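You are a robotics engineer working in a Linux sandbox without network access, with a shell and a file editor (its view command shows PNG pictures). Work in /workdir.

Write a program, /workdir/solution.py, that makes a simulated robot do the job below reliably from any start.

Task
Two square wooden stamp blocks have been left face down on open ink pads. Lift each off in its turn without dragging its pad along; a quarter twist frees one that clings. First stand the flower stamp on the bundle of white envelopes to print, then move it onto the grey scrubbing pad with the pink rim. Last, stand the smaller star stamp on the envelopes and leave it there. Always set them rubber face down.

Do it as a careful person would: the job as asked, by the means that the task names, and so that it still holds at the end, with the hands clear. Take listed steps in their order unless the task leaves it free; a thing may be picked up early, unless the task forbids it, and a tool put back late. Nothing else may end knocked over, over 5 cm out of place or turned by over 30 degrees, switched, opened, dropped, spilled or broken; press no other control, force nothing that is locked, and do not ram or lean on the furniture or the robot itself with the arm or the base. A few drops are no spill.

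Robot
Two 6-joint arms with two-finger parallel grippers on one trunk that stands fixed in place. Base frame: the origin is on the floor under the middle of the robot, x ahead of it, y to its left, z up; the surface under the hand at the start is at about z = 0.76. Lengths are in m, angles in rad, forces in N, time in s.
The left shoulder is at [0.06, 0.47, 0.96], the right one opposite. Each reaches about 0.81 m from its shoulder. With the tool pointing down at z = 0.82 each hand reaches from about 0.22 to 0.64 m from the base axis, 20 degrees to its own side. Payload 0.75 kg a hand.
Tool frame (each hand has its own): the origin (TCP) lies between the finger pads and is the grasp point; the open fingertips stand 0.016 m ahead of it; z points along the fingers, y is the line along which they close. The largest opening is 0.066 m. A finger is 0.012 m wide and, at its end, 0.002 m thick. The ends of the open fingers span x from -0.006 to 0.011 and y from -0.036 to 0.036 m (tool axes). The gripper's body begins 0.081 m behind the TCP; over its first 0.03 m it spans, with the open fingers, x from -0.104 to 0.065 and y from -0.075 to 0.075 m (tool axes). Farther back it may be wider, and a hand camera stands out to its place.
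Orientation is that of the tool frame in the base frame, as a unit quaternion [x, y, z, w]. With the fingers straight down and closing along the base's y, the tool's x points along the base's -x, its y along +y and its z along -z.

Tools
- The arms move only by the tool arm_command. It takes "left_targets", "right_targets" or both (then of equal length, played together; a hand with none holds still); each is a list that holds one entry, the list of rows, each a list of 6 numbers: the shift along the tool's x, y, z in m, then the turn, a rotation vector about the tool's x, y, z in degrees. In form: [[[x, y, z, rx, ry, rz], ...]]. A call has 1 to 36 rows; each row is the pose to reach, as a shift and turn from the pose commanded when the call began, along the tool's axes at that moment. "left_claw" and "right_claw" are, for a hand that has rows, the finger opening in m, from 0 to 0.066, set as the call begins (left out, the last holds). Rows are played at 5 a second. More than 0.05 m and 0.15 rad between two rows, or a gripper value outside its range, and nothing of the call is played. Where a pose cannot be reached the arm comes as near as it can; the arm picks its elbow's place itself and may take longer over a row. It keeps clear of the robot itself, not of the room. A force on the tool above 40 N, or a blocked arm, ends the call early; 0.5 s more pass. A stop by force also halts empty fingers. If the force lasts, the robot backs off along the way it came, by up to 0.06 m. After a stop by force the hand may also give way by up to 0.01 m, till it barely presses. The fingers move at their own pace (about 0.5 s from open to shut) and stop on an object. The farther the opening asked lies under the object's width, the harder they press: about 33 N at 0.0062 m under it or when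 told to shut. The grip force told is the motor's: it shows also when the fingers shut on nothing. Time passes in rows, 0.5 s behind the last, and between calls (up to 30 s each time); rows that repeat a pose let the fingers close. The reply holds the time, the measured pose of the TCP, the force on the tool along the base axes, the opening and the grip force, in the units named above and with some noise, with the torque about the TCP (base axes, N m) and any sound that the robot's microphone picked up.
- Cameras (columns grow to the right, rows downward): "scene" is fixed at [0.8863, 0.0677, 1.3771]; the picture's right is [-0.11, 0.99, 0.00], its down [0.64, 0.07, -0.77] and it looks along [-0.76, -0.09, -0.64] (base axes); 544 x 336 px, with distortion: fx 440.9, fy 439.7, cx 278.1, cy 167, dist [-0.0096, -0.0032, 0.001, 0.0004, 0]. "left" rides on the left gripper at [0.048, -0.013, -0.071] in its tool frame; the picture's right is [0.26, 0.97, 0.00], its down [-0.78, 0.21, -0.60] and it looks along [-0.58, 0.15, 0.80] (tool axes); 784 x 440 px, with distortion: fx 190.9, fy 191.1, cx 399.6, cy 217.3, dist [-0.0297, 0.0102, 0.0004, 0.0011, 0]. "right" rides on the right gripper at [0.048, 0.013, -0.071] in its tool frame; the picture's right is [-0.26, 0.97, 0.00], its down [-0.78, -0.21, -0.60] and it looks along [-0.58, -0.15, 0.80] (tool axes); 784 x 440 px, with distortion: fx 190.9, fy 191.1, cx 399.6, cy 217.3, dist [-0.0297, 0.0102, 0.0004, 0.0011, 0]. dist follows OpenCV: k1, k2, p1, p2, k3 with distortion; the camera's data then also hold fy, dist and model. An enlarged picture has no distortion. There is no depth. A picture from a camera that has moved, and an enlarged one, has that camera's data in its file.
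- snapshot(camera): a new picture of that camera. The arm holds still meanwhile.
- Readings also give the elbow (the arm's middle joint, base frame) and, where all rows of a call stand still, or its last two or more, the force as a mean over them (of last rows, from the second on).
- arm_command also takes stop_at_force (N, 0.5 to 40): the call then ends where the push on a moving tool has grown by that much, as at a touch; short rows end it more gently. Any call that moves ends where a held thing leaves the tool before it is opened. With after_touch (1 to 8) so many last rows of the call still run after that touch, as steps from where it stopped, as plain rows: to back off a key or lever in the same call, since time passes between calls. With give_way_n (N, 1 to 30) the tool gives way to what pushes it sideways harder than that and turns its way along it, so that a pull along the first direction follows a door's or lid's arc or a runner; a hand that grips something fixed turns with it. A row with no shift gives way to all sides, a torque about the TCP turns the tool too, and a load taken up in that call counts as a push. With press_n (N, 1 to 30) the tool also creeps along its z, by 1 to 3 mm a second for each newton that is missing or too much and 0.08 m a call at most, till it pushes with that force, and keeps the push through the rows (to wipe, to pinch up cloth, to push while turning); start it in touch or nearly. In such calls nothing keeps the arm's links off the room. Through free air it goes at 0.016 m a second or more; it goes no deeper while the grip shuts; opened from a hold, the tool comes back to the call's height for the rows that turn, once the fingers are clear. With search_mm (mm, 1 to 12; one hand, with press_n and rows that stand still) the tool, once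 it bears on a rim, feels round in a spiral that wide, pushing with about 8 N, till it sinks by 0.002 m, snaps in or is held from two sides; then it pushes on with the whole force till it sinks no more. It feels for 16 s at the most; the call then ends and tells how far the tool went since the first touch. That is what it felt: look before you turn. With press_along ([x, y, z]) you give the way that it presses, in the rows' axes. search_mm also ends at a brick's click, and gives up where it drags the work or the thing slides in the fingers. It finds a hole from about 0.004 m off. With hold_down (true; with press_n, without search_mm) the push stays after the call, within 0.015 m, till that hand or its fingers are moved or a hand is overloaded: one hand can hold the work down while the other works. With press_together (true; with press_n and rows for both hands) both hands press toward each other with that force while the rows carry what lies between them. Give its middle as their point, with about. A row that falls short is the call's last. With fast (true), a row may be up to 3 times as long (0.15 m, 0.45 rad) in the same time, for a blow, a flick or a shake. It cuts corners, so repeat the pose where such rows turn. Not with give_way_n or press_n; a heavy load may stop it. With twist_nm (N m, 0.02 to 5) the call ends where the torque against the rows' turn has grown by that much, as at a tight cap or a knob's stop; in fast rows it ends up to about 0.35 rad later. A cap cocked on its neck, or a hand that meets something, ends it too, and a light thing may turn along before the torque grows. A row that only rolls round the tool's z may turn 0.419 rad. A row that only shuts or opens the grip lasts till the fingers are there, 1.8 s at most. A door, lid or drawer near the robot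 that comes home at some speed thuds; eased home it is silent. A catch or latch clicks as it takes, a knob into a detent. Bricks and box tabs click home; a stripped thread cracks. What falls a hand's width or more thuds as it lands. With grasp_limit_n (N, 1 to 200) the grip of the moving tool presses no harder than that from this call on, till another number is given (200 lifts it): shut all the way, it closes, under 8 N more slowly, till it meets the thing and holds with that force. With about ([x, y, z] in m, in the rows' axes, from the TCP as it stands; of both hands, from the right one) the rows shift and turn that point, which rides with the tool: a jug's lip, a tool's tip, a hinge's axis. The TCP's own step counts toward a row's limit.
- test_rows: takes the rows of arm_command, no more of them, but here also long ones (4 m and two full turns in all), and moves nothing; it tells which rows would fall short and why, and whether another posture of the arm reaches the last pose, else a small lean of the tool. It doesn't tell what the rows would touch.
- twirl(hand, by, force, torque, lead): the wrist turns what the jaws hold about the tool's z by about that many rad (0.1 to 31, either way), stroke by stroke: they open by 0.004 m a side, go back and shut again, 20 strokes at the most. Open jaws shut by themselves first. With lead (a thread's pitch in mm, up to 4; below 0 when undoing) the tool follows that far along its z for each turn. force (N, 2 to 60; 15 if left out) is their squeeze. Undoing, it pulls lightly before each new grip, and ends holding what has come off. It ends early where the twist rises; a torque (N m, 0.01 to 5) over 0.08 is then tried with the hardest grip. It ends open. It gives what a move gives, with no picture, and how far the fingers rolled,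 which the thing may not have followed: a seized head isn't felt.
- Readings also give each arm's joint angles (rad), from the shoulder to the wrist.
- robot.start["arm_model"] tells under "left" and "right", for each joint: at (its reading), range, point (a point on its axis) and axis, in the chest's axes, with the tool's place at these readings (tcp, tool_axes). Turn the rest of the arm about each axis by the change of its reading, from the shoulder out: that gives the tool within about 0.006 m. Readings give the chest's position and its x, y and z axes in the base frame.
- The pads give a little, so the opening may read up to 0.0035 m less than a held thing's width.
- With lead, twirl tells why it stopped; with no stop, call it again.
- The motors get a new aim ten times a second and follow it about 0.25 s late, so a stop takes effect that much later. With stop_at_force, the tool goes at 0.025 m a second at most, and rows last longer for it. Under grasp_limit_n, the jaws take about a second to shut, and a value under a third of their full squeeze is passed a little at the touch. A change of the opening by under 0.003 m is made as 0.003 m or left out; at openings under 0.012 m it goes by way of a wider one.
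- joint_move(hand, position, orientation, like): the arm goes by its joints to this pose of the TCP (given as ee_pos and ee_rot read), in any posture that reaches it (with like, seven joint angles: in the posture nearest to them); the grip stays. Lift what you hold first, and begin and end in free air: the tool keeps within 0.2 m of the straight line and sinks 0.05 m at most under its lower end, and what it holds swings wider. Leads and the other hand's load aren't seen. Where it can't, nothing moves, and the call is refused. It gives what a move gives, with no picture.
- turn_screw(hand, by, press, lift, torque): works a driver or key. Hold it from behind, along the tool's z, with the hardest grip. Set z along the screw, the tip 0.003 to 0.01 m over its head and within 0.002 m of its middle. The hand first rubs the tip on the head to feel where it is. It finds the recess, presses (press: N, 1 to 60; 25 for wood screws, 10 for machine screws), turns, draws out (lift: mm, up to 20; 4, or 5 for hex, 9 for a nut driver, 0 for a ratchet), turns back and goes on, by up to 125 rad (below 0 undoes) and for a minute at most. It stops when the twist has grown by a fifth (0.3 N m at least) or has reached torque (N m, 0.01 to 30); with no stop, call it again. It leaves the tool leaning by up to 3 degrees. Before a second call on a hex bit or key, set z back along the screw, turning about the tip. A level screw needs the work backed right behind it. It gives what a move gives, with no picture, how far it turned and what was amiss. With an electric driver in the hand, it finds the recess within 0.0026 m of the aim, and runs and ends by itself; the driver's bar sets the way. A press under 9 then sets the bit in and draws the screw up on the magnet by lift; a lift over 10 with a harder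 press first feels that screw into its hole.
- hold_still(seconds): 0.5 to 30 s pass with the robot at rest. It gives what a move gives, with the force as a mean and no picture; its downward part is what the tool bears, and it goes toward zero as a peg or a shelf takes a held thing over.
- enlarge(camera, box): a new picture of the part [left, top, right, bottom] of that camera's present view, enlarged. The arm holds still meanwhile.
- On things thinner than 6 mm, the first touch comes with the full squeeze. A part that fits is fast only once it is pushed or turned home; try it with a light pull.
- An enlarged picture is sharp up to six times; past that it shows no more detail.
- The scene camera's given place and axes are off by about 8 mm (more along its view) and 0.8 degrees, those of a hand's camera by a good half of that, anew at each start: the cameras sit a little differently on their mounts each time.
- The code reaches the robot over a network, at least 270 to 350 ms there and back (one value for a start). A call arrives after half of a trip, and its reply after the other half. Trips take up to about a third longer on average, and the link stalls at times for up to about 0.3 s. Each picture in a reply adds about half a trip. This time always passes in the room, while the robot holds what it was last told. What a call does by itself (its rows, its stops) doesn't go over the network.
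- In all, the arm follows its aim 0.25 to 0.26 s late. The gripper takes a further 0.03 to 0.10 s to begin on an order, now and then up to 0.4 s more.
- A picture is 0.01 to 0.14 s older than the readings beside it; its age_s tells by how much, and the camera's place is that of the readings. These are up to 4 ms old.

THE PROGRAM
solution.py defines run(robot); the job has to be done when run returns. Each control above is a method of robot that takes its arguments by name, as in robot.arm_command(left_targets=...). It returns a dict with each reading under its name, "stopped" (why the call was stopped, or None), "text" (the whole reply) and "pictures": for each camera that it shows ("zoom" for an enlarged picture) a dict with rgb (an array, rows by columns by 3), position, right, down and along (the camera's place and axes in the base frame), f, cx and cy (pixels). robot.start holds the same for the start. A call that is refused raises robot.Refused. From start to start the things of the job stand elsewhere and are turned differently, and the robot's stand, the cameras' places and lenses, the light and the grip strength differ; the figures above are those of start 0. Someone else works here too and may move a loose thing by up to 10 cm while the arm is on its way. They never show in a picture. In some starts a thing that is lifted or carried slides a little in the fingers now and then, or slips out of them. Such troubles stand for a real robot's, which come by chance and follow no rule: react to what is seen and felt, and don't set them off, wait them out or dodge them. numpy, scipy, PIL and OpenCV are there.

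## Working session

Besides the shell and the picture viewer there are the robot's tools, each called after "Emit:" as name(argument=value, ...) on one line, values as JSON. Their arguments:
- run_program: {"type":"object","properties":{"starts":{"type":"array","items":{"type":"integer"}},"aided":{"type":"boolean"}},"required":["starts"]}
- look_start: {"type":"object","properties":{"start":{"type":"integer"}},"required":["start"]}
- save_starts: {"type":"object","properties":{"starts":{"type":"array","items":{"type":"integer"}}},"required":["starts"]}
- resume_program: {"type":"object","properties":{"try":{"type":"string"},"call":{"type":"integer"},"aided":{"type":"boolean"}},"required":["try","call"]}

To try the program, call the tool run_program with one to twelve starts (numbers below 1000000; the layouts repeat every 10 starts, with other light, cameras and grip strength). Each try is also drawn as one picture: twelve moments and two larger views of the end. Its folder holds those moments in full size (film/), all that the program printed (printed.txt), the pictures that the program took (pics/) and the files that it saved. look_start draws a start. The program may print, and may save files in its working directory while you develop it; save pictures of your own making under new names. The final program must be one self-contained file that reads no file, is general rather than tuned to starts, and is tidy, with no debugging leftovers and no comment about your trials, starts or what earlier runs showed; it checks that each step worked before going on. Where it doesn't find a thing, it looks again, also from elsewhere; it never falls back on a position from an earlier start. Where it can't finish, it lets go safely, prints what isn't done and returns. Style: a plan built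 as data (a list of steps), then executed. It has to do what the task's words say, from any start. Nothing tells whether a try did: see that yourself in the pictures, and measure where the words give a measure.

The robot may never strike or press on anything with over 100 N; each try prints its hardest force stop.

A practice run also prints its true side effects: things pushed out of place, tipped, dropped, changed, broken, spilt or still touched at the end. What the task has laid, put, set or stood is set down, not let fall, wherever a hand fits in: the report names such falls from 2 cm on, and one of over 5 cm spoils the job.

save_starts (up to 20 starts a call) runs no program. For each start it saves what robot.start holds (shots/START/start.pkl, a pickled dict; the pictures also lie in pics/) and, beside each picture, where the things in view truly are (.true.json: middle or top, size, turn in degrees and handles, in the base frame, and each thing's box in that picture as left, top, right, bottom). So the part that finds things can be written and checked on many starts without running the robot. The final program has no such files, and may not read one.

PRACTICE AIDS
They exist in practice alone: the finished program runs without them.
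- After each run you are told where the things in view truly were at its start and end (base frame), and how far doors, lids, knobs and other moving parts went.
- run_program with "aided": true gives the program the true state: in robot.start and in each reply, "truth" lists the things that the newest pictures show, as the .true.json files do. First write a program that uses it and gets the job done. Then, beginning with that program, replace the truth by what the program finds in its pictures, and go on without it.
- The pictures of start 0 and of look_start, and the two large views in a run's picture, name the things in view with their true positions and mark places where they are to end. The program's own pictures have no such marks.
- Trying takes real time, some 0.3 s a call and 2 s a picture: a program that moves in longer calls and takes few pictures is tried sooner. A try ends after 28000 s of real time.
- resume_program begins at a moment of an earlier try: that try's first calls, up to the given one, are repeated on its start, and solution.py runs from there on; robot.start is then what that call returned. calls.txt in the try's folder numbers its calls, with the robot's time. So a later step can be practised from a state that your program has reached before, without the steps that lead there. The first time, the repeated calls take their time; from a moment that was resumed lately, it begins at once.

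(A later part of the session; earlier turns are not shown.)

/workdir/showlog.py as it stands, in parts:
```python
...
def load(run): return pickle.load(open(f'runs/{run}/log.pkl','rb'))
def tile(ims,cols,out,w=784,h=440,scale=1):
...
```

```bash
cd /workdir && cat src/c1_stamp.py src/c2_slab.py
```

```text
# ---------------------------------------------------------------- finding a stamp by its motif

def draw_motif(stamp, half, cells, angle=0.0):
    """The picture on the stamp's top, dark on light, over a square of that half size."""
    ticks = ((np.arange(4 * cells) + 0.5) / (2 * cells) - 1) * half
    x, y = np.meshgrid(ticks, ticks)
    radius, sector = np.hypot(x, y), np.pi / stamp.points
    phase = np.abs((np.arctan2(y, x) - np.radians(angle) + sector) % (2 * sector) - sector)
    x, y = radius * np.cos(phase), radius * np.sin(phase)
    if stamp is FLOWER:
        ink = (radius < 0.00455) | (np.abs(np.hypot(x - 0.0119, y) - 0.00565) < 0.0005)
    else:
        tip, notch = 0.01525, 0.0065
        ink = (x - tip) * notch * np.sin(sector) + y * (tip - notch * np.cos(sector)) < 0
    return cv2.resize((~ink).astype(np.float32), (cells, cells), interpolation=cv2.INTER_AREA)


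def label_half(stamp):
    return stamp.side / 2 - 0.0033


def motif_candidates(view, stamp, around, span, count=3):
    """Rough poses at which the picture, laid flat about a pose, resembles the motif."""
    cell = 0.001
    ticks = np.arange(-span, span, cell)
    grid = around.point(plane_grid(ticks, ticks))
    flat = blur(brightness(view.sample(grid)), 0.8)
    pale = blur((Colours(view, grid).light > 1.3).astype(np.float32), 9) > 0.3
    found = []
    for scale, angle in product((0.8, 0.9, 1.0, 1.1, 1.22), np.arange(0, 360 / stamp.points, 12)):
        cells = 2 * round(0.92 * label_half(stamp) * scale / cell)
        template = blur(draw_motif(stamp, cells * cell / scale / 2, cells, angle), 0.8)
        scores = cv2.matchTemplate(flat, template, cv2.TM_CCOEFF_NORMED)
        _, score, _, corner = cv2.minMaxLoc(scores * pale[cells // 2:, cells // 2:][:len(scores), :len(scores)])
        seen = around.point([*((np.array(corner) + (cells - 1) / 2) * cell - span), 0])
        found.append((score, seen, Pose(view.camera.at + (seen - view.camera.at) / scale,
                                        around.axes @ turn("z", angle))))
    chosen = []
    for score, seen, pose in sorted(found, key=lambda entry: -entry[0]):
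        if score > 0.35 and all(np.linalg.norm(seen - other) > 0.004 for other, _ in chosen):
            chosen.append((seen, pose))
    return [pose for _, pose in chosen[:count]]


def align_motif(view, stamp, pose):
    """Refine all six freedoms of a rough pose; gives the pose and its likeness, up to 1."""
    cells, half = 64, label_half(stamp)
    ticks = ((np.arange(cells) + 0.5) / cells * 2 - 1) * half
    grid = plane_grid(ticks, ticks)
    disc = np.linalg.norm(grid, axis=-1) < half
    motif, first_axes = draw_motif(stamp, half, cells), pose.axes
    units = np.array([1e-4] * 3 + [6e-3] * 3)
    grey = brightness(view.rgb)

    def detail(image, sigma):
        image = blur(image, sigma)
        values = (image - blur(image, 9))[disc]
        return (values - values.mean()) / (values.std() * np.sqrt(values.size) + 1e-9)

    def nudged(change):
        return Pose(pose.at + change[:3], from_rotvec(change[3:]) @ pose.axes)

    for sigma, stiffness in ((2.5, 0.3), (1.0, 0.03)):
        wanted = detail(motif, sigma)

        def misfit(trial):
            seen = detail(pick(grey, view.project(trial.point(grid))), sigma)
            return np.r_[seen - wanted, stiffness * trial.axes[:, 2] @ first_axes[:, :2]]

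        for _ in range(15):
            slopes = np.column_stack([(misfit(nudged(unit)) - misfit(nudged(-unit))) / 2 for unit in np.diag(units)])
            step = -np.linalg.solve(slopes.T @ slopes + 1e-6 * np.eye(6), slopes.T @ misfit(pose))
            pose = nudged(step * units)
            if np.abs(step).max() < 0.1:
                break
    return pose, 1 - float((misfit(pose)[:-2] ** 2).sum()) / 2


def square_up(view, stamp, pose):
    """Of the turns that leave the motif the same, take the one whose square fits the block."""
    along = np.linspace(-0.42, 0.42, 15) * stamp.side

    def outline_contrast(axes):
        total = 0.0
        for quarter in range(4):
            strips = plane_grid(along, stamp.side / 2 + np.array([-0.003, 0.002]))
            inner, outer = np.log(view.sample(Pose(pose.at, axes @ turn("z", 90 * quarter)).point(strips)) + 15)
            yellower = (inner - outer) @ [0.5, 0.5, -1.0]
            total += np.clip(np.abs(inner - outer).mean(axis=-1) + 2 * np.abs(yellower), 0, 0.6).mean()
            total -= np.abs(inner - np.median(inner, axis=0)).mean()
        return total

    turns = [pose.axes @ turn("z", 360 / stamp.points * k) for k in range(stamp.points)]
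    return Pose(pose.at, max(turns, key=outline_contrast))


def find_stamp(view, stamp, around, span):
    """The pose of a stamp that shows its motif within the span about a pose, or None."""
    for rough in motif_candidates(view, stamp, around, span):
        pose, likeness = align_motif(view, stamp, rough)
        if likeness > (0.9 if stamp is FLOWER else 0.96) and np.linalg.norm(pose.at - rough.at) < 0.2:
            return square_up(view, stamp, pose)
    return None


# ---------------------------------------------------------------- finding things by their colours

class Colours:
    """What each cell of a level grid shows, judged against the brown of the table.

    A cell in none of the classes is hidden by the robot or lies outside the picture.
    """

    def __init__(self, view, points):
        light, warmth, magenta = self.tones(view.rgb[::3, ::3])
        brown = (warmth > 0.3) & (warmth < 0.7) & (np.abs(magenta) < 0.1) & (light > 35)
        table_light = np.median(light[brown]) if brown.mean() > 0.01 else np.percentile(light, 95) / 2.6
        light, warmth, magenta = self.tones(view.sample(points))
        light = light / table_light * view.shows(points)
        plain = np.abs(magenta) < 0.12
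        neutral = plain & (np.abs(warmth) < 0.22)
        self.table = plain & (warmth > 0.3) & (light > 0.5) & (light < 1.5)
        self.white = neutral & (light > 1.75)
        self.grey = neutral & (light > 0.95) & (light < 2.1)
        self.pink = (magenta > 0.16) & (warmth > 0.1) & (warmth < 0.7) & (light > 0.75)
        self.wood = plain & (warmth > 0.17) & (light > 1.5)
        self.light = light

    @staticmethod
    def tones(rgb):
        red, green, blue = np.moveaxis(np.log(rgb + 2), -1, 0)
        return rgb.mean(axis=-1), red - blue, (red + blue) / 2 - green


def work_grid(cell, z):
    (x0, x1), (y0, y1) = WORK_AREA
    return plane_grid(np.arange(x0, x1, cell), np.arange(y0, y1, cell)) + z * UP


def wooden_spots(view):
    """Where the picture shows patches of pale wood, the most stamp-like first."""
    cell = 0.002
    grid = work_grid(cell, TABLE_Z + INK_PAD.height + FLOWER.height)
    wood = cv2.morphologyEx(Colours(view, grid).wood.astype(np.uint8), cv2.MORPH_CLOSE, np.ones((5, 5)))
    count, labels = cv2.connectedComponents(cv2.morphologyEx(wood, cv2.MORPH_OPEN, np.ones((5, 5))))
    spots = []
    for label in range(1, count):
        cells = grid[labels == label]
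        narrow, wide = np.sqrt(12 * np.linalg.eigvalsh(np.cov(cells[:, :2].T)))
        if narrow > 0.012 and wide < 0.11:
            spots.append((abs(narrow - 0.042) + abs(wide - 0.048), cells.mean(axis=0)))
    return [at for _, at in sorted(spots, key=lambda spot: spot[0])]


@dataclass
class Sighting:
    pose: Pose
    seen: float         # the share of the slab's top that shows its proper colour
    wrong: float        # the share of it that shows bare table


def find_slab(view, slab, expected=None):
    """The likeliest pose of the envelopes or the scrubbing pad, which may be partly hidden.

    Where the picture leaves the pose open, it keeps close to the expected one.
    """
    cell = 0.003
    grid = work_grid(cell, TABLE_Z + slab.height)
    colours = Colours(view, grid)
    if slab is ENVELOPES:
        proper = colours.white
        evidence = (proper - 3.0 * colours.table, proper - 3.0 * colours.table, -2.0 * proper)
    else:
        proper = colours.grey
        evidence = (0.5 * proper - 3.0 * colours.table - 2.0 * colours.pink - 1.0 * (colours.light > 2.2),
                    6.0 * colours.pink - 3.0 * colours.table - 1.0 * proper, 0.5 * colours.table)
    evidence = [layer.astype(np.float32) for layer in evidence]
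    reach = int(np.hypot(slab.length, slab.width) / 2 / cell) + 6
    offsets = plane_grid(*[np.arange(-reach, reach + 1) * cell] * 2)
    best = (-np.inf, None)
    for heading in np.arange(0, 180, 3.0):
        inset = slab_inset(slab, offsets @ turn("z", heading))
        zones = [np.clip((inset - low) / cell + 0.5, 0, 1) - np.clip((inset - high) / cell + 0.5, 0, 1)
                 for low, high in ((0.006, 1.0), (0.0, 0.006), (-0.012, 0.0))]
        score = sum(cv2.filter2D(layer, -1, zone.astype(np.float32), borderType=cv2.BORDER_CONSTANT)
                    for layer, zone in zip(evidence, zones))
        if expected is not None:
            score -= 400 * np.linalg.norm((grid - expected.at)[..., :2], axis=-1)
            score -= 0.3 * abs(wrap(heading - expected.heading, 180))
        peak = np.unravel_index(score.argmax(), score.shape)
        if score[peak] > best[0]:
            best = (score[peak], Pose(grid[peak], turn("z", heading)))
    pose = best[1]
    inset = slab_inset(slab, pose.local(grid))
    top, rim = inset > 0.006, np.abs(inset - 0.003) < 0.005
    cells = (slab.length - 0.012) * (slab.width - 0.012) / cell ** 2
    seen = (proper & top).sum() / cells
    if slab is SCRUBBER:
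        seen = min(seen, 4 * (colours.pink & rim).sum() / max(rim.sum(), 1))
    return Sighting(pose, float(seen), float((colours.table & top).sum() / cells))


def slab_inset(slab, local):
    """How far points, in the slab's own axes, lie inside its outline."""
    return np.minimum(slab.length / 2 - np.abs(local[..., 0]), slab.width / 2 - np.abs(local[..., 1]))
```

```bash
cd /workdir && cat src/d_arm.py src/x_exp1.py; cat dev.py showlog.py truth.py
```

```text
# ---------------------------------------------------------------- one arm

OPEN = 0.066
JOINTS = [0, 1, 3, 4, 5, 6]     # the third of the seven readings is a dummy
SHOULDER = 1


class Kinematics:
    def __init__(self, start, side):
        model = start["arm_model"][side]
        chest = Pose(np.array(start["chest position"]), np.array(start["chest axes"]).T)
        self.zero = np.array(model["at"])[JOINTS]
        self.limits = np.array(model["range"])[JOINTS].T
        self.points = chest.point(np.array(model["point"])[JOINTS])
        self.axes = np.array(model["axis"])[JOINTS] @ chest.axes.T
        self.axes /= np.linalg.norm(self.axes, axis=1, keepdims=True)
        self.tool = Pose(chest.point(model["tcp"]), orthonormal(chest.axes @ np.array(model["tool_axes"]).T))
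        self.shoulder = self.points[SHOULDER]
        self.hand_length = float(np.linalg.norm(self.tool.at - self.points[4]))
        self.arm_length = float(np.linalg.norm(self.points[2] - self.points[1])
                                + np.linalg.norm(self.points[4] - self.points[2]))

    def forward(self, joints):
        """The tool's pose and the Jacobian."""
        link, points, axes = Pose(np.zeros(3), np.eye(3)), [], []
        for axis, point, angle in zip(self.axes, self.points, joints - self.zero):
            points.append(link.point(point))
            axes.append(link.axes @ axis)
            rotation = from_rotvec(axis * angle)
            link = link @ Pose(point - rotation @ point, rotation)
        tool = link @ self.tool
        return tool, np.vstack([np.cross(axes, tool.at - np.array(points)).T, np.array(axes).T])

    def inverse(self, pose, joints):
        """The joint angles for a pose, in the posture of the given ones."""
        for _ in range(40):
            tool, jacobian = self.forward(joints)
            error = np.r_[pose.at - tool.at, cv2.Rodrigues(pose.axes @ tool.axes.T)[0].ravel()]
            if np.abs(error).max() < 1e-4:
                return joints
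            step = np.linalg.solve(jacobian.T @ jacobian + 1e-6 * np.eye(6), jacobian.T @ error)
            joints = np.clip(joints + step * min(1.0, 0.3 / np.abs(step).max()), *self.limits)
        raise Setback("a pose is out of the arm's reach")


class Arm:
    """Moves one hand. All poses here are as the robot reads them."""

    def __init__(self, robot, side):
        self.robot, self.side = robot, side
        self.model = Kinematics(robot.start, side)
        self.note(robot.start)
        self.command = self.pose
        self.command_known = False
        # Friction keeps the shoulder behind its aim, by far more on the way up.
        self.lag = {"rising": -0.042, "sinking": -0.004}
        self.shoulder_way = "sinking"

    def note(self, reply):
        self.pose = Pose(np.array(reply[f"{self.side}_ee_pos"]),
                         Rotation.from_quat(reply[f"{self.side}_ee_rot"]).as_matrix())
        self.posture = reply[f"{self.side}_joint angles"]
        self.joints = np.array(self.posture)[JOINTS]
        self.width = reply[f"{self.side}_width"]

    def anchor(self):
        """In free air: command an absolute pose, so that later rows start from a known one."""
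        if self.command_known:
            return
        pose = self.pose
        try:
            self.note(self.robot.joint_move(
                hand=self.side, position=pose.at.tolist(), like=self.posture,
                orientation=Rotation.from_matrix(pose.axes).as_quat().tolist()))
        except self.robot.Refused:
            return
        self.command, self.command_known = pose, True

    def play(self, aims, **options):
        for first in range(0, len(aims), 36):
            batch = aims[first:first + 36]
            rows = [np.r_[row.at, np.degrees(rotvec(row.axes))].tolist()
                    for row in (self.command.inverse() @ aim for aim in batch)]
            reply = self.robot.arm_command(**{f"{self.side}_targets": [rows]}, **options)
            self.note(reply)
            self.command = batch[-1]
            if reply["stopped"]:
                self.lose_command()
                raise Setback(f"the {self.side} arm was stopped: {reply['stopped']}")

    def lose_command(self):
        self.command, self.command_known = self.pose, False

    def follow(self, path, free=True):
        """Go along the poses, with the shoulder's lag added to its aim."""
        joints, shoulder, aims = self.joints, self.joints[SHOULDER], [self.command]
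        turned_at = shoulder
        for pose in path:
            joints = self.model.inverse(pose, joints)
            if abs(joints[SHOULDER] - shoulder) > 0.002:
                way = "rising" if joints[SHOULDER] < shoulder else "sinking"
                if way != self.shoulder_way:
                    self.shoulder_way, turned_at = way, shoulder
                shoulder = joints[SHOULDER]
            aim = joints + self.lag[self.shoulder_way] * np.eye(6)[SHOULDER]
            aims += aims[-1].towards(self.model.forward(aim)[0], 0.048, 0.145)
        self.play(aims[1:] + aims[-1:])
        if np.linalg.norm(self.pose.at - path[-1].at) > 0.03:
            self.lose_command()
            raise Setback(f"the {self.side} arm fell short of its aim")
        if free and self.command_known and abs(shoulder - turned_at) > 0.03:
            lag = aim[SHOULDER] - self.joints[SHOULDER]
            self.lag[self.shoulder_way] += np.clip(0.4 * (lag - self.lag[self.shoulder_way]), -0.005, 0.005)

    def move(self, *poses, step=0.03, free=True):
        """Go straight from pose to pose, so far in each row."""
        path = [self.pose]
        for pose in poses:
            path += path[-1].towards(pose, step, 0.12)
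        self.follow(path[1:], free)

    def settle(self, pose, step=0.015, tolerance=0.0025):
        """Go to a pose and take out what the soft joints leave over."""
        aim = pose
        for _ in range(4):
            self.move(aim, step=step)
            miss = pose.at - self.pose.at
            if np.linalg.norm(miss) < tolerance:
                return
            aim = aim.shifted(0.7 * miss)

    def claw(self, width):
        self.play([self.command] * 4, **{f"{self.side}_claw": width})


import pickle
np.set_printoptions(precision=4, suppress=True)
class Spy:
    def __init__(s, robot):
        s._r = robot; s.start = robot.start; s.Refused = robot.Refused; s.truth = {}; s.last = {}; s.log = []; s.tag = ''; s._note(robot.start)
    def _note(s, r):
        for t in r.get('truth') or []: s.truth[t['name']] = t
        s.last.update({k: v for k, v in r.items() if k.startswith(('left_', 'right_', 'clock'))})
    def __getattr__(s, name):
        def call(**kw):
            r = getattr(s._r, name)(**kw); s._note(r)
            if r.get('stopped'): print('STOP', r['stopped'], r['text'][:200])
            for c, p in r.get('pictures', {}).items():
                s.log.append(dict(tag=s.tag, cam=kw.get('camera'), zoom=c == 'zoom', pic=p, state=dict(s.last), truth=dict(s.truth)))
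            return r
        return call
    def top(s, n):
        t = s.truth[n]; return Pose(np.array([*t['centre'][:2], t['foot_top_z'][1]]), turn('z', t['yaw']))
    def say(s, *names): return ' '.join(f"{n[:4]} {s.truth[n]['centre']} {s.truth[n]['yaw']:.0f} {s.truth[n]['tilt']}" for n in names)
def run(robot):
    R = Spy(robot)
    try: job(R)
    finally: pickle.dump(R.log, open('log.pkl', 'wb'))
def job(R):
    arms = {h: Arm(R, h) for h in ('left', 'right')}; mount = {}; lean = {h: np.eye(3) for h in arms}
    park = lambda h: Pose(np.array([.32, .33 if h == 'left' else -.33, 1.02]), tool_axes(0, 0))
    def look(h, tag):
        R.tag = tag; v = View(R.snapshot(camera=h)['pictures'][h]); v.camera = v.camera.shifted(v.camera.axes @ mount.get(h, np.zeros(3))).turned(lean[h], arms[h].pose.at)
        R.log[-1]['camera'] = (v.camera.at, v.camera.axes); return v
    def read(h, p): return Pose(p.at, lean[h].T @ p.axes)
    def radial(h, p): return bearing(p - arms[h].model.shoulder)
    def ok(h, p, az, t): 
        w = p - .2*tool_axes(az, t)[:, 2]; return np.linalg.norm((w - arms[h].model.shoulder)[:2]) < .575 and abs(wrap(az - radial(h, p))) < 80
    for h, a in arms.items(): a.anchor(); a.move(park(h))
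    R.tag = 'parked'; R.snapshot(camera='scene'); look('left', 'parked'); look('right', 'parked')
    for stamp, pad, tname in ((FLOWER, 'blue ink pad', 'bundle of envelopes'), (FLOWER, 'bundle of envelopes', 'stamp scrubbing pad'), (STAR, 'red ink pad', 'bundle of envelopes')):
      for attempt in range(2):
        S, T = R.top(stamp.name), R.top(tname)
        t, _, h, az = min((t, abs(wrap(az - radial(h, S.at))), h, az) for h in arms for t in range(0, 50, 5) for az in wrap(S.heading + 90*np.arange(4)) if ok(h, S.at, az, t) and ok(h, T.at, radial(h, T.at), t))
        a = arms[h]; print('==', stamp.name, h, az, t, S.at, T.at)
        try:
            a.move(read(h, Pose(T.at + [0, 0, .12] - .02*turn('z', radial(h, T.at))[:, 0], tool_axes(radial(h, T.at), t)))); v = look(h, 'target')
            if h not in mount: mount[h] = find_mount(v, a.pose, a.width); print('mount', mount[h])
            if mount[h] is None: mount[h] = np.zeros(3)
            for up in (.075, .035, 0):
                az = az + wrap(S.heading - az, 90); ax = tool_axes(az, t); d = .018 - .006*np.sin(np.radians(t))
                G = Pose(S.at - d*UP + turn('z', az)[:, 0]*d/2*np.tan(np.radians(t)) - ax @ FINGERTIP, ax)
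                a.settle(read(h, G.shifted(up*UP)), step=.03 if up > .05 else .012, tolerance=.0025 if up < .05 else 1)
                v = look(h, f'pre {stamp.name}'); S2 = find_stamp(v, stamp, S, .12 if up > .05 else .04)
                if S2 is None: print('not seen', up, R.say(stamp.name)); continue
                if up:
                    L = levelling(S2.axes[:, 2]); lean[h] = L @ lean[h]; S = S2.turned(L, a.pose.at)
                print('  seen', up, 'slope %.1f' % S2.slope, ((S2.turned(levelling(S2.axes[:, 2]), a.pose.at).at - R.top(stamp.name).at)*1e3).round(1), 'head %.1f' % wrap(S2.heading - R.top(stamp.name).heading, 90), 'miss', ((a.pose.at - G.at - up*UP)*1e3).round(1))
            print('  before', R.say(stamp.name, pad)); a.claw(0.0); v = look(h, 'closed'); print('  closed', a.width, R.say(stamp.name, pad)); G = a.pose
            a.move(G.shifted(.016*UP), step=.005); v = look(h, 'lifted'); print('  lifted', ((a.pose.at - G.at)*1e3).round(1), R.say(stamp.name, pad), a.lag)
            def held():
                tool = Pose(a.pose.at, lean[h] @ a.pose.axes); s = find_stamp(v, stamp, tool @ inhand, .035)
                if s is None: print('  held not seen'); return inhand
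                n = tool.inverse() @ s; print('  held', ((n.at - inhand.at)*1e3).round(1), 'slope %.1f' % s.slope); return n
            inhand = Pose(G.at, lean[h] @ G.axes).inverse() @ S; inhand = held()
            az2 = radial(h, T.at)
            if tname[0] == 'b' and stamp is FLOWER: az2 += wrap(radial('right', T.at) - az2, 90)
            def place():
                P = Pose(T.at + stamp.height*UP, turn('z', az2 + S.heading - az)); k = min(range(4), key=lambda k: np.linalg.norm(rotvec((P @ Pose(np.zeros(3), turn('z', 90*k)) @ inhand.inverse()).axes @ tool_axes(az2, t).T)))
                return read(h, P @ Pose(np.zeros(3), turn('z', 90*k)) @ inhand.inverse())
            a.move(place().shifted(.018*UP), step=.015); v = look(h, 'over ' + tname); R.snapshot(camera='scene'); inhand = held()
            T2 = R.top(tname); print('  over', R.say(stamp.name, tname), 'moved' if np.linalg.norm(T2.at - T.at) > .005 else ''); T = T2
            P = place(); a.settle(P.shifted(.012*UP))
            for down in (.004, .008, .012):
                a.move(P.shifted(-down*UP), step=.005, free=False); print('  down', down, ((a.pose.at - P.at)*1e3).round(1), R.last[h + '_contact_force'], R.say(stamp.name))
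                if a.pose.at[2] - P.at[2] + down > .006: break
            a.claw(OPEN); a.move(a.pose.shifted(.075*UP), step=.012); look(h, 'placed'); print('  placed', R.say(stamp.name, tname))
            a.move(a.pose.shifted(.04*UP), park(h)); break
        except Setback as e:
            print('SETBACK', e, a.width, R.say(stamp.name)); a.claw(OPEN); a.move(a.pose.shifted(.06*UP)); look(h, 'dropped'); a.anchor(); a.move(park(h)); R.snapshot(camera='scene'); print(R.say(stamp.name, pad))
import sys,pickle,numpy as np,cv2,time,glob
exec(''.join(open(f'/workdir/src/{f}.py').read() for f in ('a_head','b_view','c2_slab','c1_stamp')))
from truth import truth
from showlog import tile,load
np.set_printoptions(precision=3,suppress=True,linewidth=200)
NAME={ENVELOPES:'bundle of envelopes',SCRUBBER:'stamp scrubbing pad',FLOWER:'flower stamp',STAR:'star stamp'}
def top(T,th): t=T[NAME[th]]; return Pose(np.array([*t['centre'][:2],t['foot_top_z'][1]]),turn('z',t['yaw']))
def logview(e):
    v=View(e['pic'])
    if 'camera' in e: v.camera=Pose(*e['camera'])
    return v
def draw(im,v,pose,l,w,col):
    q=np.array([[1,1,0],[1,-1,0],[-1,-1,0],[-1,1,0],[1,1,0]])*[l/2,w/2,0]
    P=np.vstack([np.linspace(a,b,12) for a,b in zip(q,q[1:])]); uv=v.project(pose.point(P)); uv=uv[(abs(uv)<3000).all(1)]
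    if len(uv): cv2.polylines(im,[uv.astype(np.int32)],False,col)
import sys,pickle,cv2,numpy as np
def load(run): return pickle.load(open(f'runs/{run}/log.pkl','rb'))
def tile(ims,cols,out,w=784,h=440,scale=1):
    o=[]
    for i in ims:
        c=np.zeros((h,w,3),np.uint8); s=min(w/i.shape[1],h/i.shape[0]); i=cv2.resize(i,None,fx=s,fy=s,interpolation=cv2.INTER_AREA if s<1 else cv2.INTER_CUBIC) if s!=1 else i
        if i.ndim==2: i=np.dstack([i]*3)
        c[:i.shape[0],:i.shape[1]]=i[:h,:w]; o.append(c)
    while len(o)%cols: o.append(np.zeros_like(o[0]))
    m=np.vstack([np.hstack(o[i:i+cols]) for i in range(0,len(o),cols)])
    cv2.imwrite(out,m[:,:,::-1])
if __name__=='__main__':
    L=load(sys.argv[1]); idx=[int(i) for i in sys.argv[2].split(',')]
    tile([L[i]['pic']['rgb'] for i in idx],2,'view/t.png')
import json,pickle,glob,numpy as np
def truth(s):
    T={}
    for c in ('scene','left','right'):
        for t in json.load(open(f'shots/{s}/pics/000_{c}.true.json'))['things']:
            T.setdefault(t['name'],t)
    return T
if __name__=='__main__':
  for s in range(20):
    T=truth(s); d=pickle.load(open(f'shots/{s}/start.pkl','rb'))
    print(s,'L',d['left_ee_pos'],d['left_ee_rot'],'R',d['right_ee_pos'],d['right_ee_rot'],'chest',d['chest position'],'cam',d['pictures']['scene']['position'],d['pictures']['scene']['f'],d['pictures']['left']['f'],d['pictures']['left']['rgb'].shape,d['pictures']['scene']['rgb'].shape)
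    for n in ['flower stamp','star stamp','blue ink pad','red ink pad','bundle of envelopes','stamp scrubbing pad']:
        t=T.get(n)
        if t: print('    ',n,t['centre'],t['size'],t['yaw'],t['foot_top_z'])
```

View /workdir/start0/pics/000_scene.png

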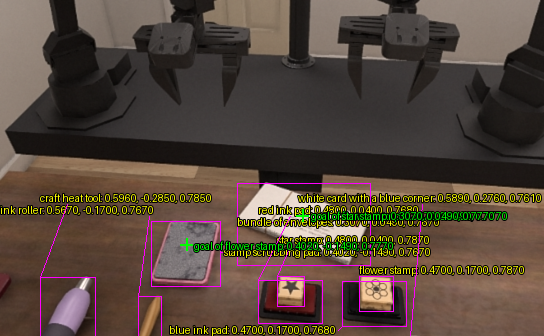

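```bash
cd /workdir && cat runs/006_start1/printed.txt; ls runs/006_start1; python3 -c "
from showlog import *
L=load('006_start1')
for i,e in enumerate(L): print(i,e['tag'],e['cam'],e['pic']['rgb'].shape)
"; cat t4.py; python3 truth.py | head -70
```

```text
== flower stamp left 0.0 0 [0.47  0.17  0.799] [0.311 0.123 0.774]
mount [-0.0021  0.0056  0.0068]
not seen 0.075 flow [0.47, 0.17, 0.787] -90 0
  seen 0.035 slope 0.9 [-0.2 -1.7  1.2] head -4.6 miss [-0.7  1.2 -1. ]
  seen 0 slope 0.2 [-0.2 -2.4  1.8] head -4.7 miss [-0.9 -0.4  1. ]
  before flow [0.47, 0.17, 0.787] -90 0 blue [0.47, 0.17, 0.768] -90 0
  closed 0.0447 flow [0.47, 0.169, 0.788] -90 0 blue [0.47, 0.17, 0.768] -90 0
  lifted [-3.3  2.8  7.9] flow [0.466, 0.172, 0.796] -90 1 blue [0.47, 0.17, 0.768] -90 0 {'rising': np.float64(-0.037000000000000005), 'sinking': np.float64(-0.004876342367716558)}
  held [-0.1 -1.  -1.3] slope 0.8
  held [ 0.9  0.1 16.7] slope 42.9
  over flow [0.323, 0.125, 0.793] -108 43 bund [0.247, 0.12, 0.767] 81 0 moved
  down 0.004 [ 4.2 -1.   5.3] [2.5, 1.5, 15.8] flow [0.255, 0.119, 0.792] -109 17
  placed flow [0.258, 0.118, 0.786] -109 0 bund [0.244, 0.121, 0.767] 83 0
== flower stamp right 71.0 15 [0.258 0.118 0.798] [ 0.328 -0.147  0.774]
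mount [ 0.0042  0.0015 -0.0005]
not seen 0.075 flow [0.258, 0.118, 0.786] -109 0
  seen 0.035 slope 1.6 [-4.7  5.7  3.8] head 2.7 miss [ 0.1 -0.6 -1.4]
  seen 0 slope 0.1 [-4.8  5.7  4.1] head 2.7 miss [ 2.3 -0.3  0.5]
  before flow [0.258, 0.118, 0.786] -109 0 bund [0.244, 0.121, 0.767] 83 0
  closed 0.0447 flow [0.26, 0.118, 0.786] -109 1 bund [0.244, 0.121, 0.767] 83 0
  lifted [-0.8 -3.6  5. ] flow [0.259, 0.114, 0.791] -109 1 bund [0.244, 0.12, 0.767] 83 0 {'rising': np.float64(-0.037000000000000005), 'sinking': np.float64(-0.009295014174523048)}
  held [-0.1 -2.2 -0.8] slope 0.6
  held [-1.4  0.4  6.4] slope 1.3
  over flow [0.331, -0.149, 0.796] -132 1 stam [0.328, -0.147, 0.767] -142 0 
  down 0.004 [0.3 3.1 2.8] [-0.8, 0.3, 12.5] flow [0.331, -0.149, 0.786] -133 0
  placed flow [0.331, -0.149, 0.786] -133 0 stam [0.329, -0.146, 0.767] -142 0
== star stamp left -89.99999999999999 15 [0.48  0.04  0.799] [0.244 0.12  0.774]
not seen 0.075 star [0.48, 0.04, 0.787] -90 0
  seen 0.035 slope 0.9 [-2.3 -2.9  1.3] head -4.3 miss [-1.3 -0.   0. ]
  seen 0 slope 0.3 [-2.6 -3.3  1.6] head -4.4 miss [-0.4  1.1 -1.2]
  before star [0.48, 0.04, 0.787] -90 0 red  [0.48, 0.04, 0.768] -90 0
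  closed 0.0367 star [0.479, 0.04, 0.788] -90 0 red  [0.48, 0.04, 0.768] -90 0
  lifted [-3.2  3.8  1.8] star [0.476, 0.043, 0.789] -90 1 red  [0.478, 0.041, 0.768] -90 0 {'rising': np.float64(-0.03343794877272761), 'sinking': np.float64(-0.00835474897457418)}
  held [-1.2 -0.9 -0.1] slope 1.4
  held [-3.7 -0.6 -2.3] slope 0.9
  over star [0.249, 0.123, 0.803] -57 1 bund [0.244, 0.12, 0.767] 83 0 
  down 0.004 [ 0.8 -1.6  2.7] [-2.2, 3.0, 15.5] star [0.249, 0.124, 0.786] -57 0
  placed star [0.243, 0.121, 0.786] -55 0 bund [0.239, 0.115, 0.767] 86 0
calls.txt
film
film.png
log.pkl
pics
printed.txt
solution.py
0 parked scene (336, 544, 3)
1 parked left (440, 784, 3)
2 parked right (440, 784, 3)
3 target left (440, 784, 3)
4 pre flower stamp left (440, 784, 3)
5 pre flower stamp left (440, 784, 3)
6 pre flower stamp left (440, 784, 3)
7 closed left (440, 784, 3)
8 lifted left (440, 784, 3)
9 over bundle of envelopes left (440, 784, 3)
10 over bundle of envelopes scene (336, 544, 3)
11 placed left (440, 784, 3)
12 target right (440, 784, 3)
13 pre flower stamp right (440, 784, 3)
14 pre flower stamp right (440, 784, 3)
15 pre flower stamp right (440, 784, 3)
16 closed right (440, 784, 3)
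17 lifted right (440, 784, 3)
18 over stamp scrubbing pad right (440, 784, 3)
19 over stamp scrubbing pad scene (336, 544, 3)
20 placed right (440, 784, 3)
21 target left (440, 784, 3)
22 pre star stamp left (440, 784, 3)
23 pre star stamp left (440, 784, 3)
24 pre star stamp left (440, 784, 3)
25 closed left (440, 784, 3)
26 lifted left (440, 784, 3)
27 over bundle of envelopes left (440, 784, 3)
28 over bundle of envelopes scene (336, 544, 3)
29 placed left (440, 784, 3)
from dev import *
t0=time.time(); E=[]
for s in range(40):
    d=pickle.load(open(f'shots/{s}/start.pkl','rb')); T=truth(s); v=View(d['pictures']['scene']); line=[s]; bad=False
    for slab in (ENVELOPES,SCRUBBER):
        g=find_slab(v,slab); t=top(T,slab); e=np.linalg.norm(g.pose.at-t.at)*1e3; E.append(e)
        line+=[f'err {e:.0f} head {wrap(g.pose.heading-t.heading,180):.0f} seen {g.seen:.2f} wrong {g.wrong:.2f} |']; bad|= e>22 or g.seen<.8 or g.wrong>.02
    sp=wooden_spots(v)
    for st in (FLOWER,STAR):
        dd=[np.linalg.norm(p-top(T,st).at) for p in sp]; k=int(np.argmin(dd)); line+=[f'{st.name[:4]} #{k}/{len(sp)} {dd[k]*1e3:.0f}']; bad|= k>1 or dd[k]>.03
    if bad: print(*line)
print(np.percentile(E,[50,90,100]),(time.time()-t0)/80)
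L=load('006_start1')
for i,e in enumerate(L):
    v=logview(e)
    if e['tag'].startswith('over') :
        slab=ENVELOPES if 'env' in e['tag'] else SCRUBBER; t=top(e['truth'],slab); g=find_slab(v,slab,t.shifted([.015,-.01,0])); print(i,e['cam'],(g.pose.at-t.at)*1e3,wrap(g.pose.heading-t.heading,180),g.seen,g.wrong)
    if e['tag'].startswith('pre') or e['tag']=='placed':
        st=STAR if i>20 else FLOWER; t=top(e['truth'],st); t0=time.time(); p=find_stamp(v,st,t,.12); print(i,p and (p.at-t.at)*1e3,p and wrap(p.heading-t.heading,90),time.time()-t0)
0 L [0.3146, 0.163, 1.0542] [0.001, 1.0, 0.005, -0.004] R [0.3359, -0.1114, 1.0435] [0.001, 1.0, -0.005, -0.003] chest [0.0001, 0.0, 0.9598] cam [0.8863 0.0677 1.3771] 440.9 190.9 (440, 784, 3) (336, 544, 3)
     flower stamp [0.47, 0.17, 0.787] [0.046, 0.046, 0.024] -90.0 [0.775, 0.799]
     star stamp [0.48, 0.04, 0.787] [0.038, 0.038, 0.024] -90.0 [0.775, 0.799]
     blue ink pad [0.47, 0.17, 0.768] [0.096, 0.069, 0.016] -90.0 [0.76, 0.775]
     red ink pad [0.48, 0.04, 0.768] [0.096, 0.069, 0.016] -90.0 [0.76, 0.775]
     bundle of envelopes [0.307, 0.049, 0.767] [0.224, 0.114, 0.014] 69.0 [0.76, 0.774]
     stamp scrubbing pad [0.402, -0.149, 0.767] [0.135, 0.095, 0.014] 3.0 [0.76, 0.774]
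1 L [0.3431, 0.239, 1.0483] [0.0, 1.0, 0.003, -0.005] R [0.3277, -0.1333, 1.03] [0.0, 1.0, -0.004, -0.003] chest [-0.0001, -0.0, 0.9599] cam [0.7333 0.3551 1.4243] 387.8 190.9 (440, 784, 3) (336, 544, 3)
     flower stamp [0.47, 0.17, 0.787] [0.046, 0.046, 0.024] -90.0 [0.775, 0.799]
     star stamp [0.48, 0.04, 0.787] [0.038, 0.038, 0.024] -90.0 [0.775, 0.799]
     blue ink pad [0.47, 0.17, 0.768] [0.096, 0.069, 0.016] -90.0 [0.76, 0.775]
     red ink pad [0.48, 0.04, 0.768] [0.096, 0.069, 0.016] -90.0 [0.76, 0.775]
     bundle of envelopes [0.311, 0.123, 0.767] [0.224, 0.114, 0.014] 71.0 [0.76, 0.774]
     stamp scrubbing pad [0.328, -0.147, 0.767] [0.135, 0.095, 0.014] -142.0 [0.76, 0.774]
2 L [0.3668, 0.2005, 1.0077] [0.0, 1.0, 0.004, -0.005] R [0.3465, -0.0711, 1.0074] [-0.001, 1.0, -0.006, -0.004] chest [-0.0, -0.0, 0.9601] cam [ 0.7547 -0.2296  1.4796] 383.9 190.9 (440, 784, 3) (336, 544, 3)
     flower stamp [0.47, 0.17, 0.787] [0.046, 0.046, 0.024] -90.0 [0.775, 0.799]
     star stamp [0.48, 0.04, 0.787] [0.038, 0.038, 0.024] -90.0 [0.775, 0.799]
     blue ink pad [0.47, 0.17, 0.768] [0.096, 0.069, 0.016] -90.0 [0.76, 0.775]
     red ink pad [0.48, 0.04, 0.768] [0.096, 0.069, 0.016] -90.0 [0.76, 0.775]
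     bundle of envelopes [0.292, 0.139, 0.767] [0.224, 0.114, 0.014] -94.0 [0.76, 0.774]
     stamp scrubbing pad [0.359, -0.15, 0.767] [0.135, 0.095, 0.014] -24.0 [0.76, 0.774]
3 L [0.283, 0.0635, 1.069] [0.0, 1.0, 0.005, -0.004] R [0.4329, -0.2906, 0.982] [-0.001, 1.0, -0.004, -0.005] chest [-0.0, 0.0, 0.9599] cam [-0.1742 -0.4354  1.4053] 445.0 190.9 (440, 784, 3) (336, 544, 3)
     flower stamp [0.47, 0.07, 0.787] [0.046, 0.046, 0.024] -90.0 [0.775, 0.799]
     star stamp [0.48, -0.06, 0.787] [0.038, 0.038, 0.024] -90.0 [0.775, 0.799]
     blue ink pad [0.47, 0.07, 0.768] [0.096, 0.069, 0.016] -90.0 [0.76, 0.775]
     red ink pad [0.48, -0.06, 0.768] [0.096, 0.069, 0.016] -90.0 [0.76, 0.775]
     bundle of envelopes [0.281, 0.014, 0.767] [0.224, 0.114, 0.014] -106.0 [0.76, 0.774]
     stamp scrubbing pad [0.362, -0.19, 0.767] [0.135, 0.095, 0.014] -160.0 [0.76, 0.774]
4 L [0.3007, 0.1876, 1.0784] [0.0, 1.0, 0.005, -0.003] R [0.2829, -0.0632, 1.0486] [-0.002, 1.0, -0.004, -0.003] chest [0.0002, 0.0, 0.9601] cam [0.5326 0.4907 1.4772] 413.7 190.9 (440, 784, 3) (336, 544, 3)
     flower stamp [0.47, 0.17, 0.787] [0.046, 0.046, 0.024] -90.0 [0.775, 0.799]
     star stamp [0.48, 0.04, 0.787] [0.038, 0.038, 0.024] -90.0 [0.775, 0.799]
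     blue ink pad [0.47, 0.17, 0.768] [0.096, 0.069, 0.016] -90.0 [0.76, 0.775]
     red ink pad [0.48, 0.04, 0.768] [0.096, 0.069, 0.016] -90.0 [0.76, 0.775]
     bundle of envelopes [0.29, 0.095, 0.767] [0.224, 0.114, 0.014] -84.0 [0.76, 0.774]
     stamp scrubbing pad [0.401, -0.155, 0.767] [0.135, 0.095, 0.014] 147.0 [0.76, 0.774]
5 L [0.3087, 0.1743, 1.0645] [0.001, 1.0, 0.005, -0.003] R [0.342, -0.0901, 1.0256] [0.0, 1.0, -0.005, -0.004] chest [-0.0002, -0.0001, 0.9601] cam [0.8378 0.4345 1.3354] 445.0 190.9 (440, 784, 3) (336, 544, 3)
     flower stamp [0.47, 0.17, 0.787] [0.046, 0.046, 0.024] -90.0 [0.775, 0.799]
     star stamp [0.48, 0.04, 0.787] [0.038, 0.038, 0.024] -90.0 [0.775, 0.799]
     blue ink pad [0.47, 0.17, 0.768] [0.096, 0.069, 0.016] -90.0 [0.76, 0.775]
     red ink pad [0.48, 0.04, 0.768] [0.096, 0.069, 0.016] -90.0 [0.76, 0.775]
     bundle of envelopes [0.336, 0.165, 0.767] [0.224, 0.114, 0.014] -98.0 [0.76, 0.774]
     stamp scrubbing pad [0.402, -0.107, 0.767] [0.135, 0.095, 0.014] -128.0 [0.76, 0.774]
6 L [0.364, 0.2061, 0.9915] [0.0, 1.0, 0.004, -0.004] R [0.2802, -0.0747, 1.0702] [-0.001, 1.0, -0.005, -0.003] chest [0.0, 0.0, 0.96] cam [ 0.7772 -0.4952  1.3159] 388.6 190.9 (440, 784, 3) (336, 544, 3)
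     flower stamp [0.47, 0.17, 0.787] [0.046, 0.046, 0.024] -90.0 [0.775, 0.799]
     star stamp [0.48, 0.04, 0.787] [0.038, 0.038, 0.024] -90.0 [0.775, 0.799]
     blue ink pad [0.47, 0.17, 0.768] [0.096, 0.069, 0.016] -90.0 [0.76, 0.775]
     red ink pad [0.48, 0.04, 0.768] [0.096, 0.069, 0.016] -90.0 [0.76, 0.775]
     bundle of envelopes [0.31, 0.113, 0.767] [0.224, 0.114, 0.014] -79.0 [0.76, 0.774]
     stamp scrubbing pad [0.386, -0.189, 0.767] [0.135, 0.095, 0.014] 34.0 [0.76, 0.774]
7 L [0.3618, 0.2092, 1.0357] [0.001, 1.0, 0.004, -0.005] R [0.3359, -0.1124, 1.0017] [0.0, 1.0, -0.005, -0.003] chest [-0.0, -0.0, 0.9602] cam [ 0.7634 -0.287   1.4975] 382.4 190.9 (440, 784, 3) (336, 544, 3)
     flower stamp [0.47, 0.17, 0.787] [0.046, 0.046, 0.024] -90.0 [0.775, 0.799]
     star stamp [0.48, 0.04, 0.787] [0.038, 0.038, 0.024] -90.0 [0.775, 0.799]
     blue ink pad [0.47, 0.17, 0.768] [0.096, 0.069, 0.016] -90.0 [0.76, 0.775]
     red ink pad [0.48, 0.04, 0.768] [0.096, 0.069, 0.016] -90.0 [0.76, 0.775]
     bundle of envelopes [0.345, 0.175, 0.767] [0.224, 0.114, 0.014] -84.0 [0.76, 0.774]
     stamp scrubbing pad [0.384, -0.184, 0.767] [0.135, 0.095, 0.014] 107.0 [0.76, 0.774]
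8 L [0.3529, 0.2246, 1.011] [0.001, 1.0, 0.004, -0.004] R [0.3461, -0.0739, 0.9865] [0.0, 1.0, -0.005, -0.004] chest [-0.0, 0.0, 0.9599] cam [0.002  0.396  1.5767] 364.5 190.9 (440, 784, 3) (336, 544, 3)
     flower stamp [0.47, 0.17, 0.787] [0.046, 0.046, 0.024] -90.0 [0.775, 0.799]
     star stamp [0.48, 0.04, 0.787] [0.038, 0.038, 0.024] -90.0 [0.775, 0.799]
     blue ink pad [0.47, 0.17, 0.768] [0.096, 0.069, 0.016] -90.0 [0.76, 0.775]
     red ink pad [0.48, 0.04, 0.768] [0.096, 0.069, 0.016] -90.0 [0.76, 0.775]
     bundle of envelopes [0.317, 0.179, 0.767] [0.224, 0.114, 0.014] 118.0 [0.76, 0.774]
     stamp scrubbing pad [0.384, -0.178, 0.767] [0.135, 0.095, 0.014] 83.0 [0.76, 0.774]
9 L [0.3426, 0.0901, 1.0136] [0.001, 1.0, 0.006, -0.004] R [0.371, -0.1924, 1.0296] [-0.001, 1.0, -0.004, -0.005] chest [0.0001, -0.0001, 0.9601] cam [ 0.8004 -0.4046  1.8206] 445.0 190.9 (440, 784, 3) (336, 544, 3)
     flower stamp [0.47, 0.07, 0.787] [0.046, 0.046, 0.024] -90.0 [0.775, 0.799]
     star stamp [0.48, -0.06, 0.787] [0.038, 0.038, 0.024] -90.0 [0.775, 0.799]
     blue ink pad [0.47, 0.07, 0.768] [0.096, 0.069, 0.016] -90.0 [0.76, 0.775]
     red ink pad [0.48, -0.06, 0.768] [0.096, 0.069, 0.016] -90.0 [0.76, 0.775]
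     bundle of envelopes [0.35, 0.096, 0.767] [0.224, 0.114, 0.014] 88.0 [0.76, 0.774]
     stamp scrubbing pad [0.302, -0.192, 0.767] [0.135, 0.095, 0.014] -51.0 [0.76, 0.774]
```

```bash
cd /workdir && python3 -c "
from showlog import *
L=load('006_start1')
tile([L[i]['pic']['rgb'] for i in (1,2,4,7,8,18,25,27)],2,'view/t.png')
"
```

```text
(no output)
```

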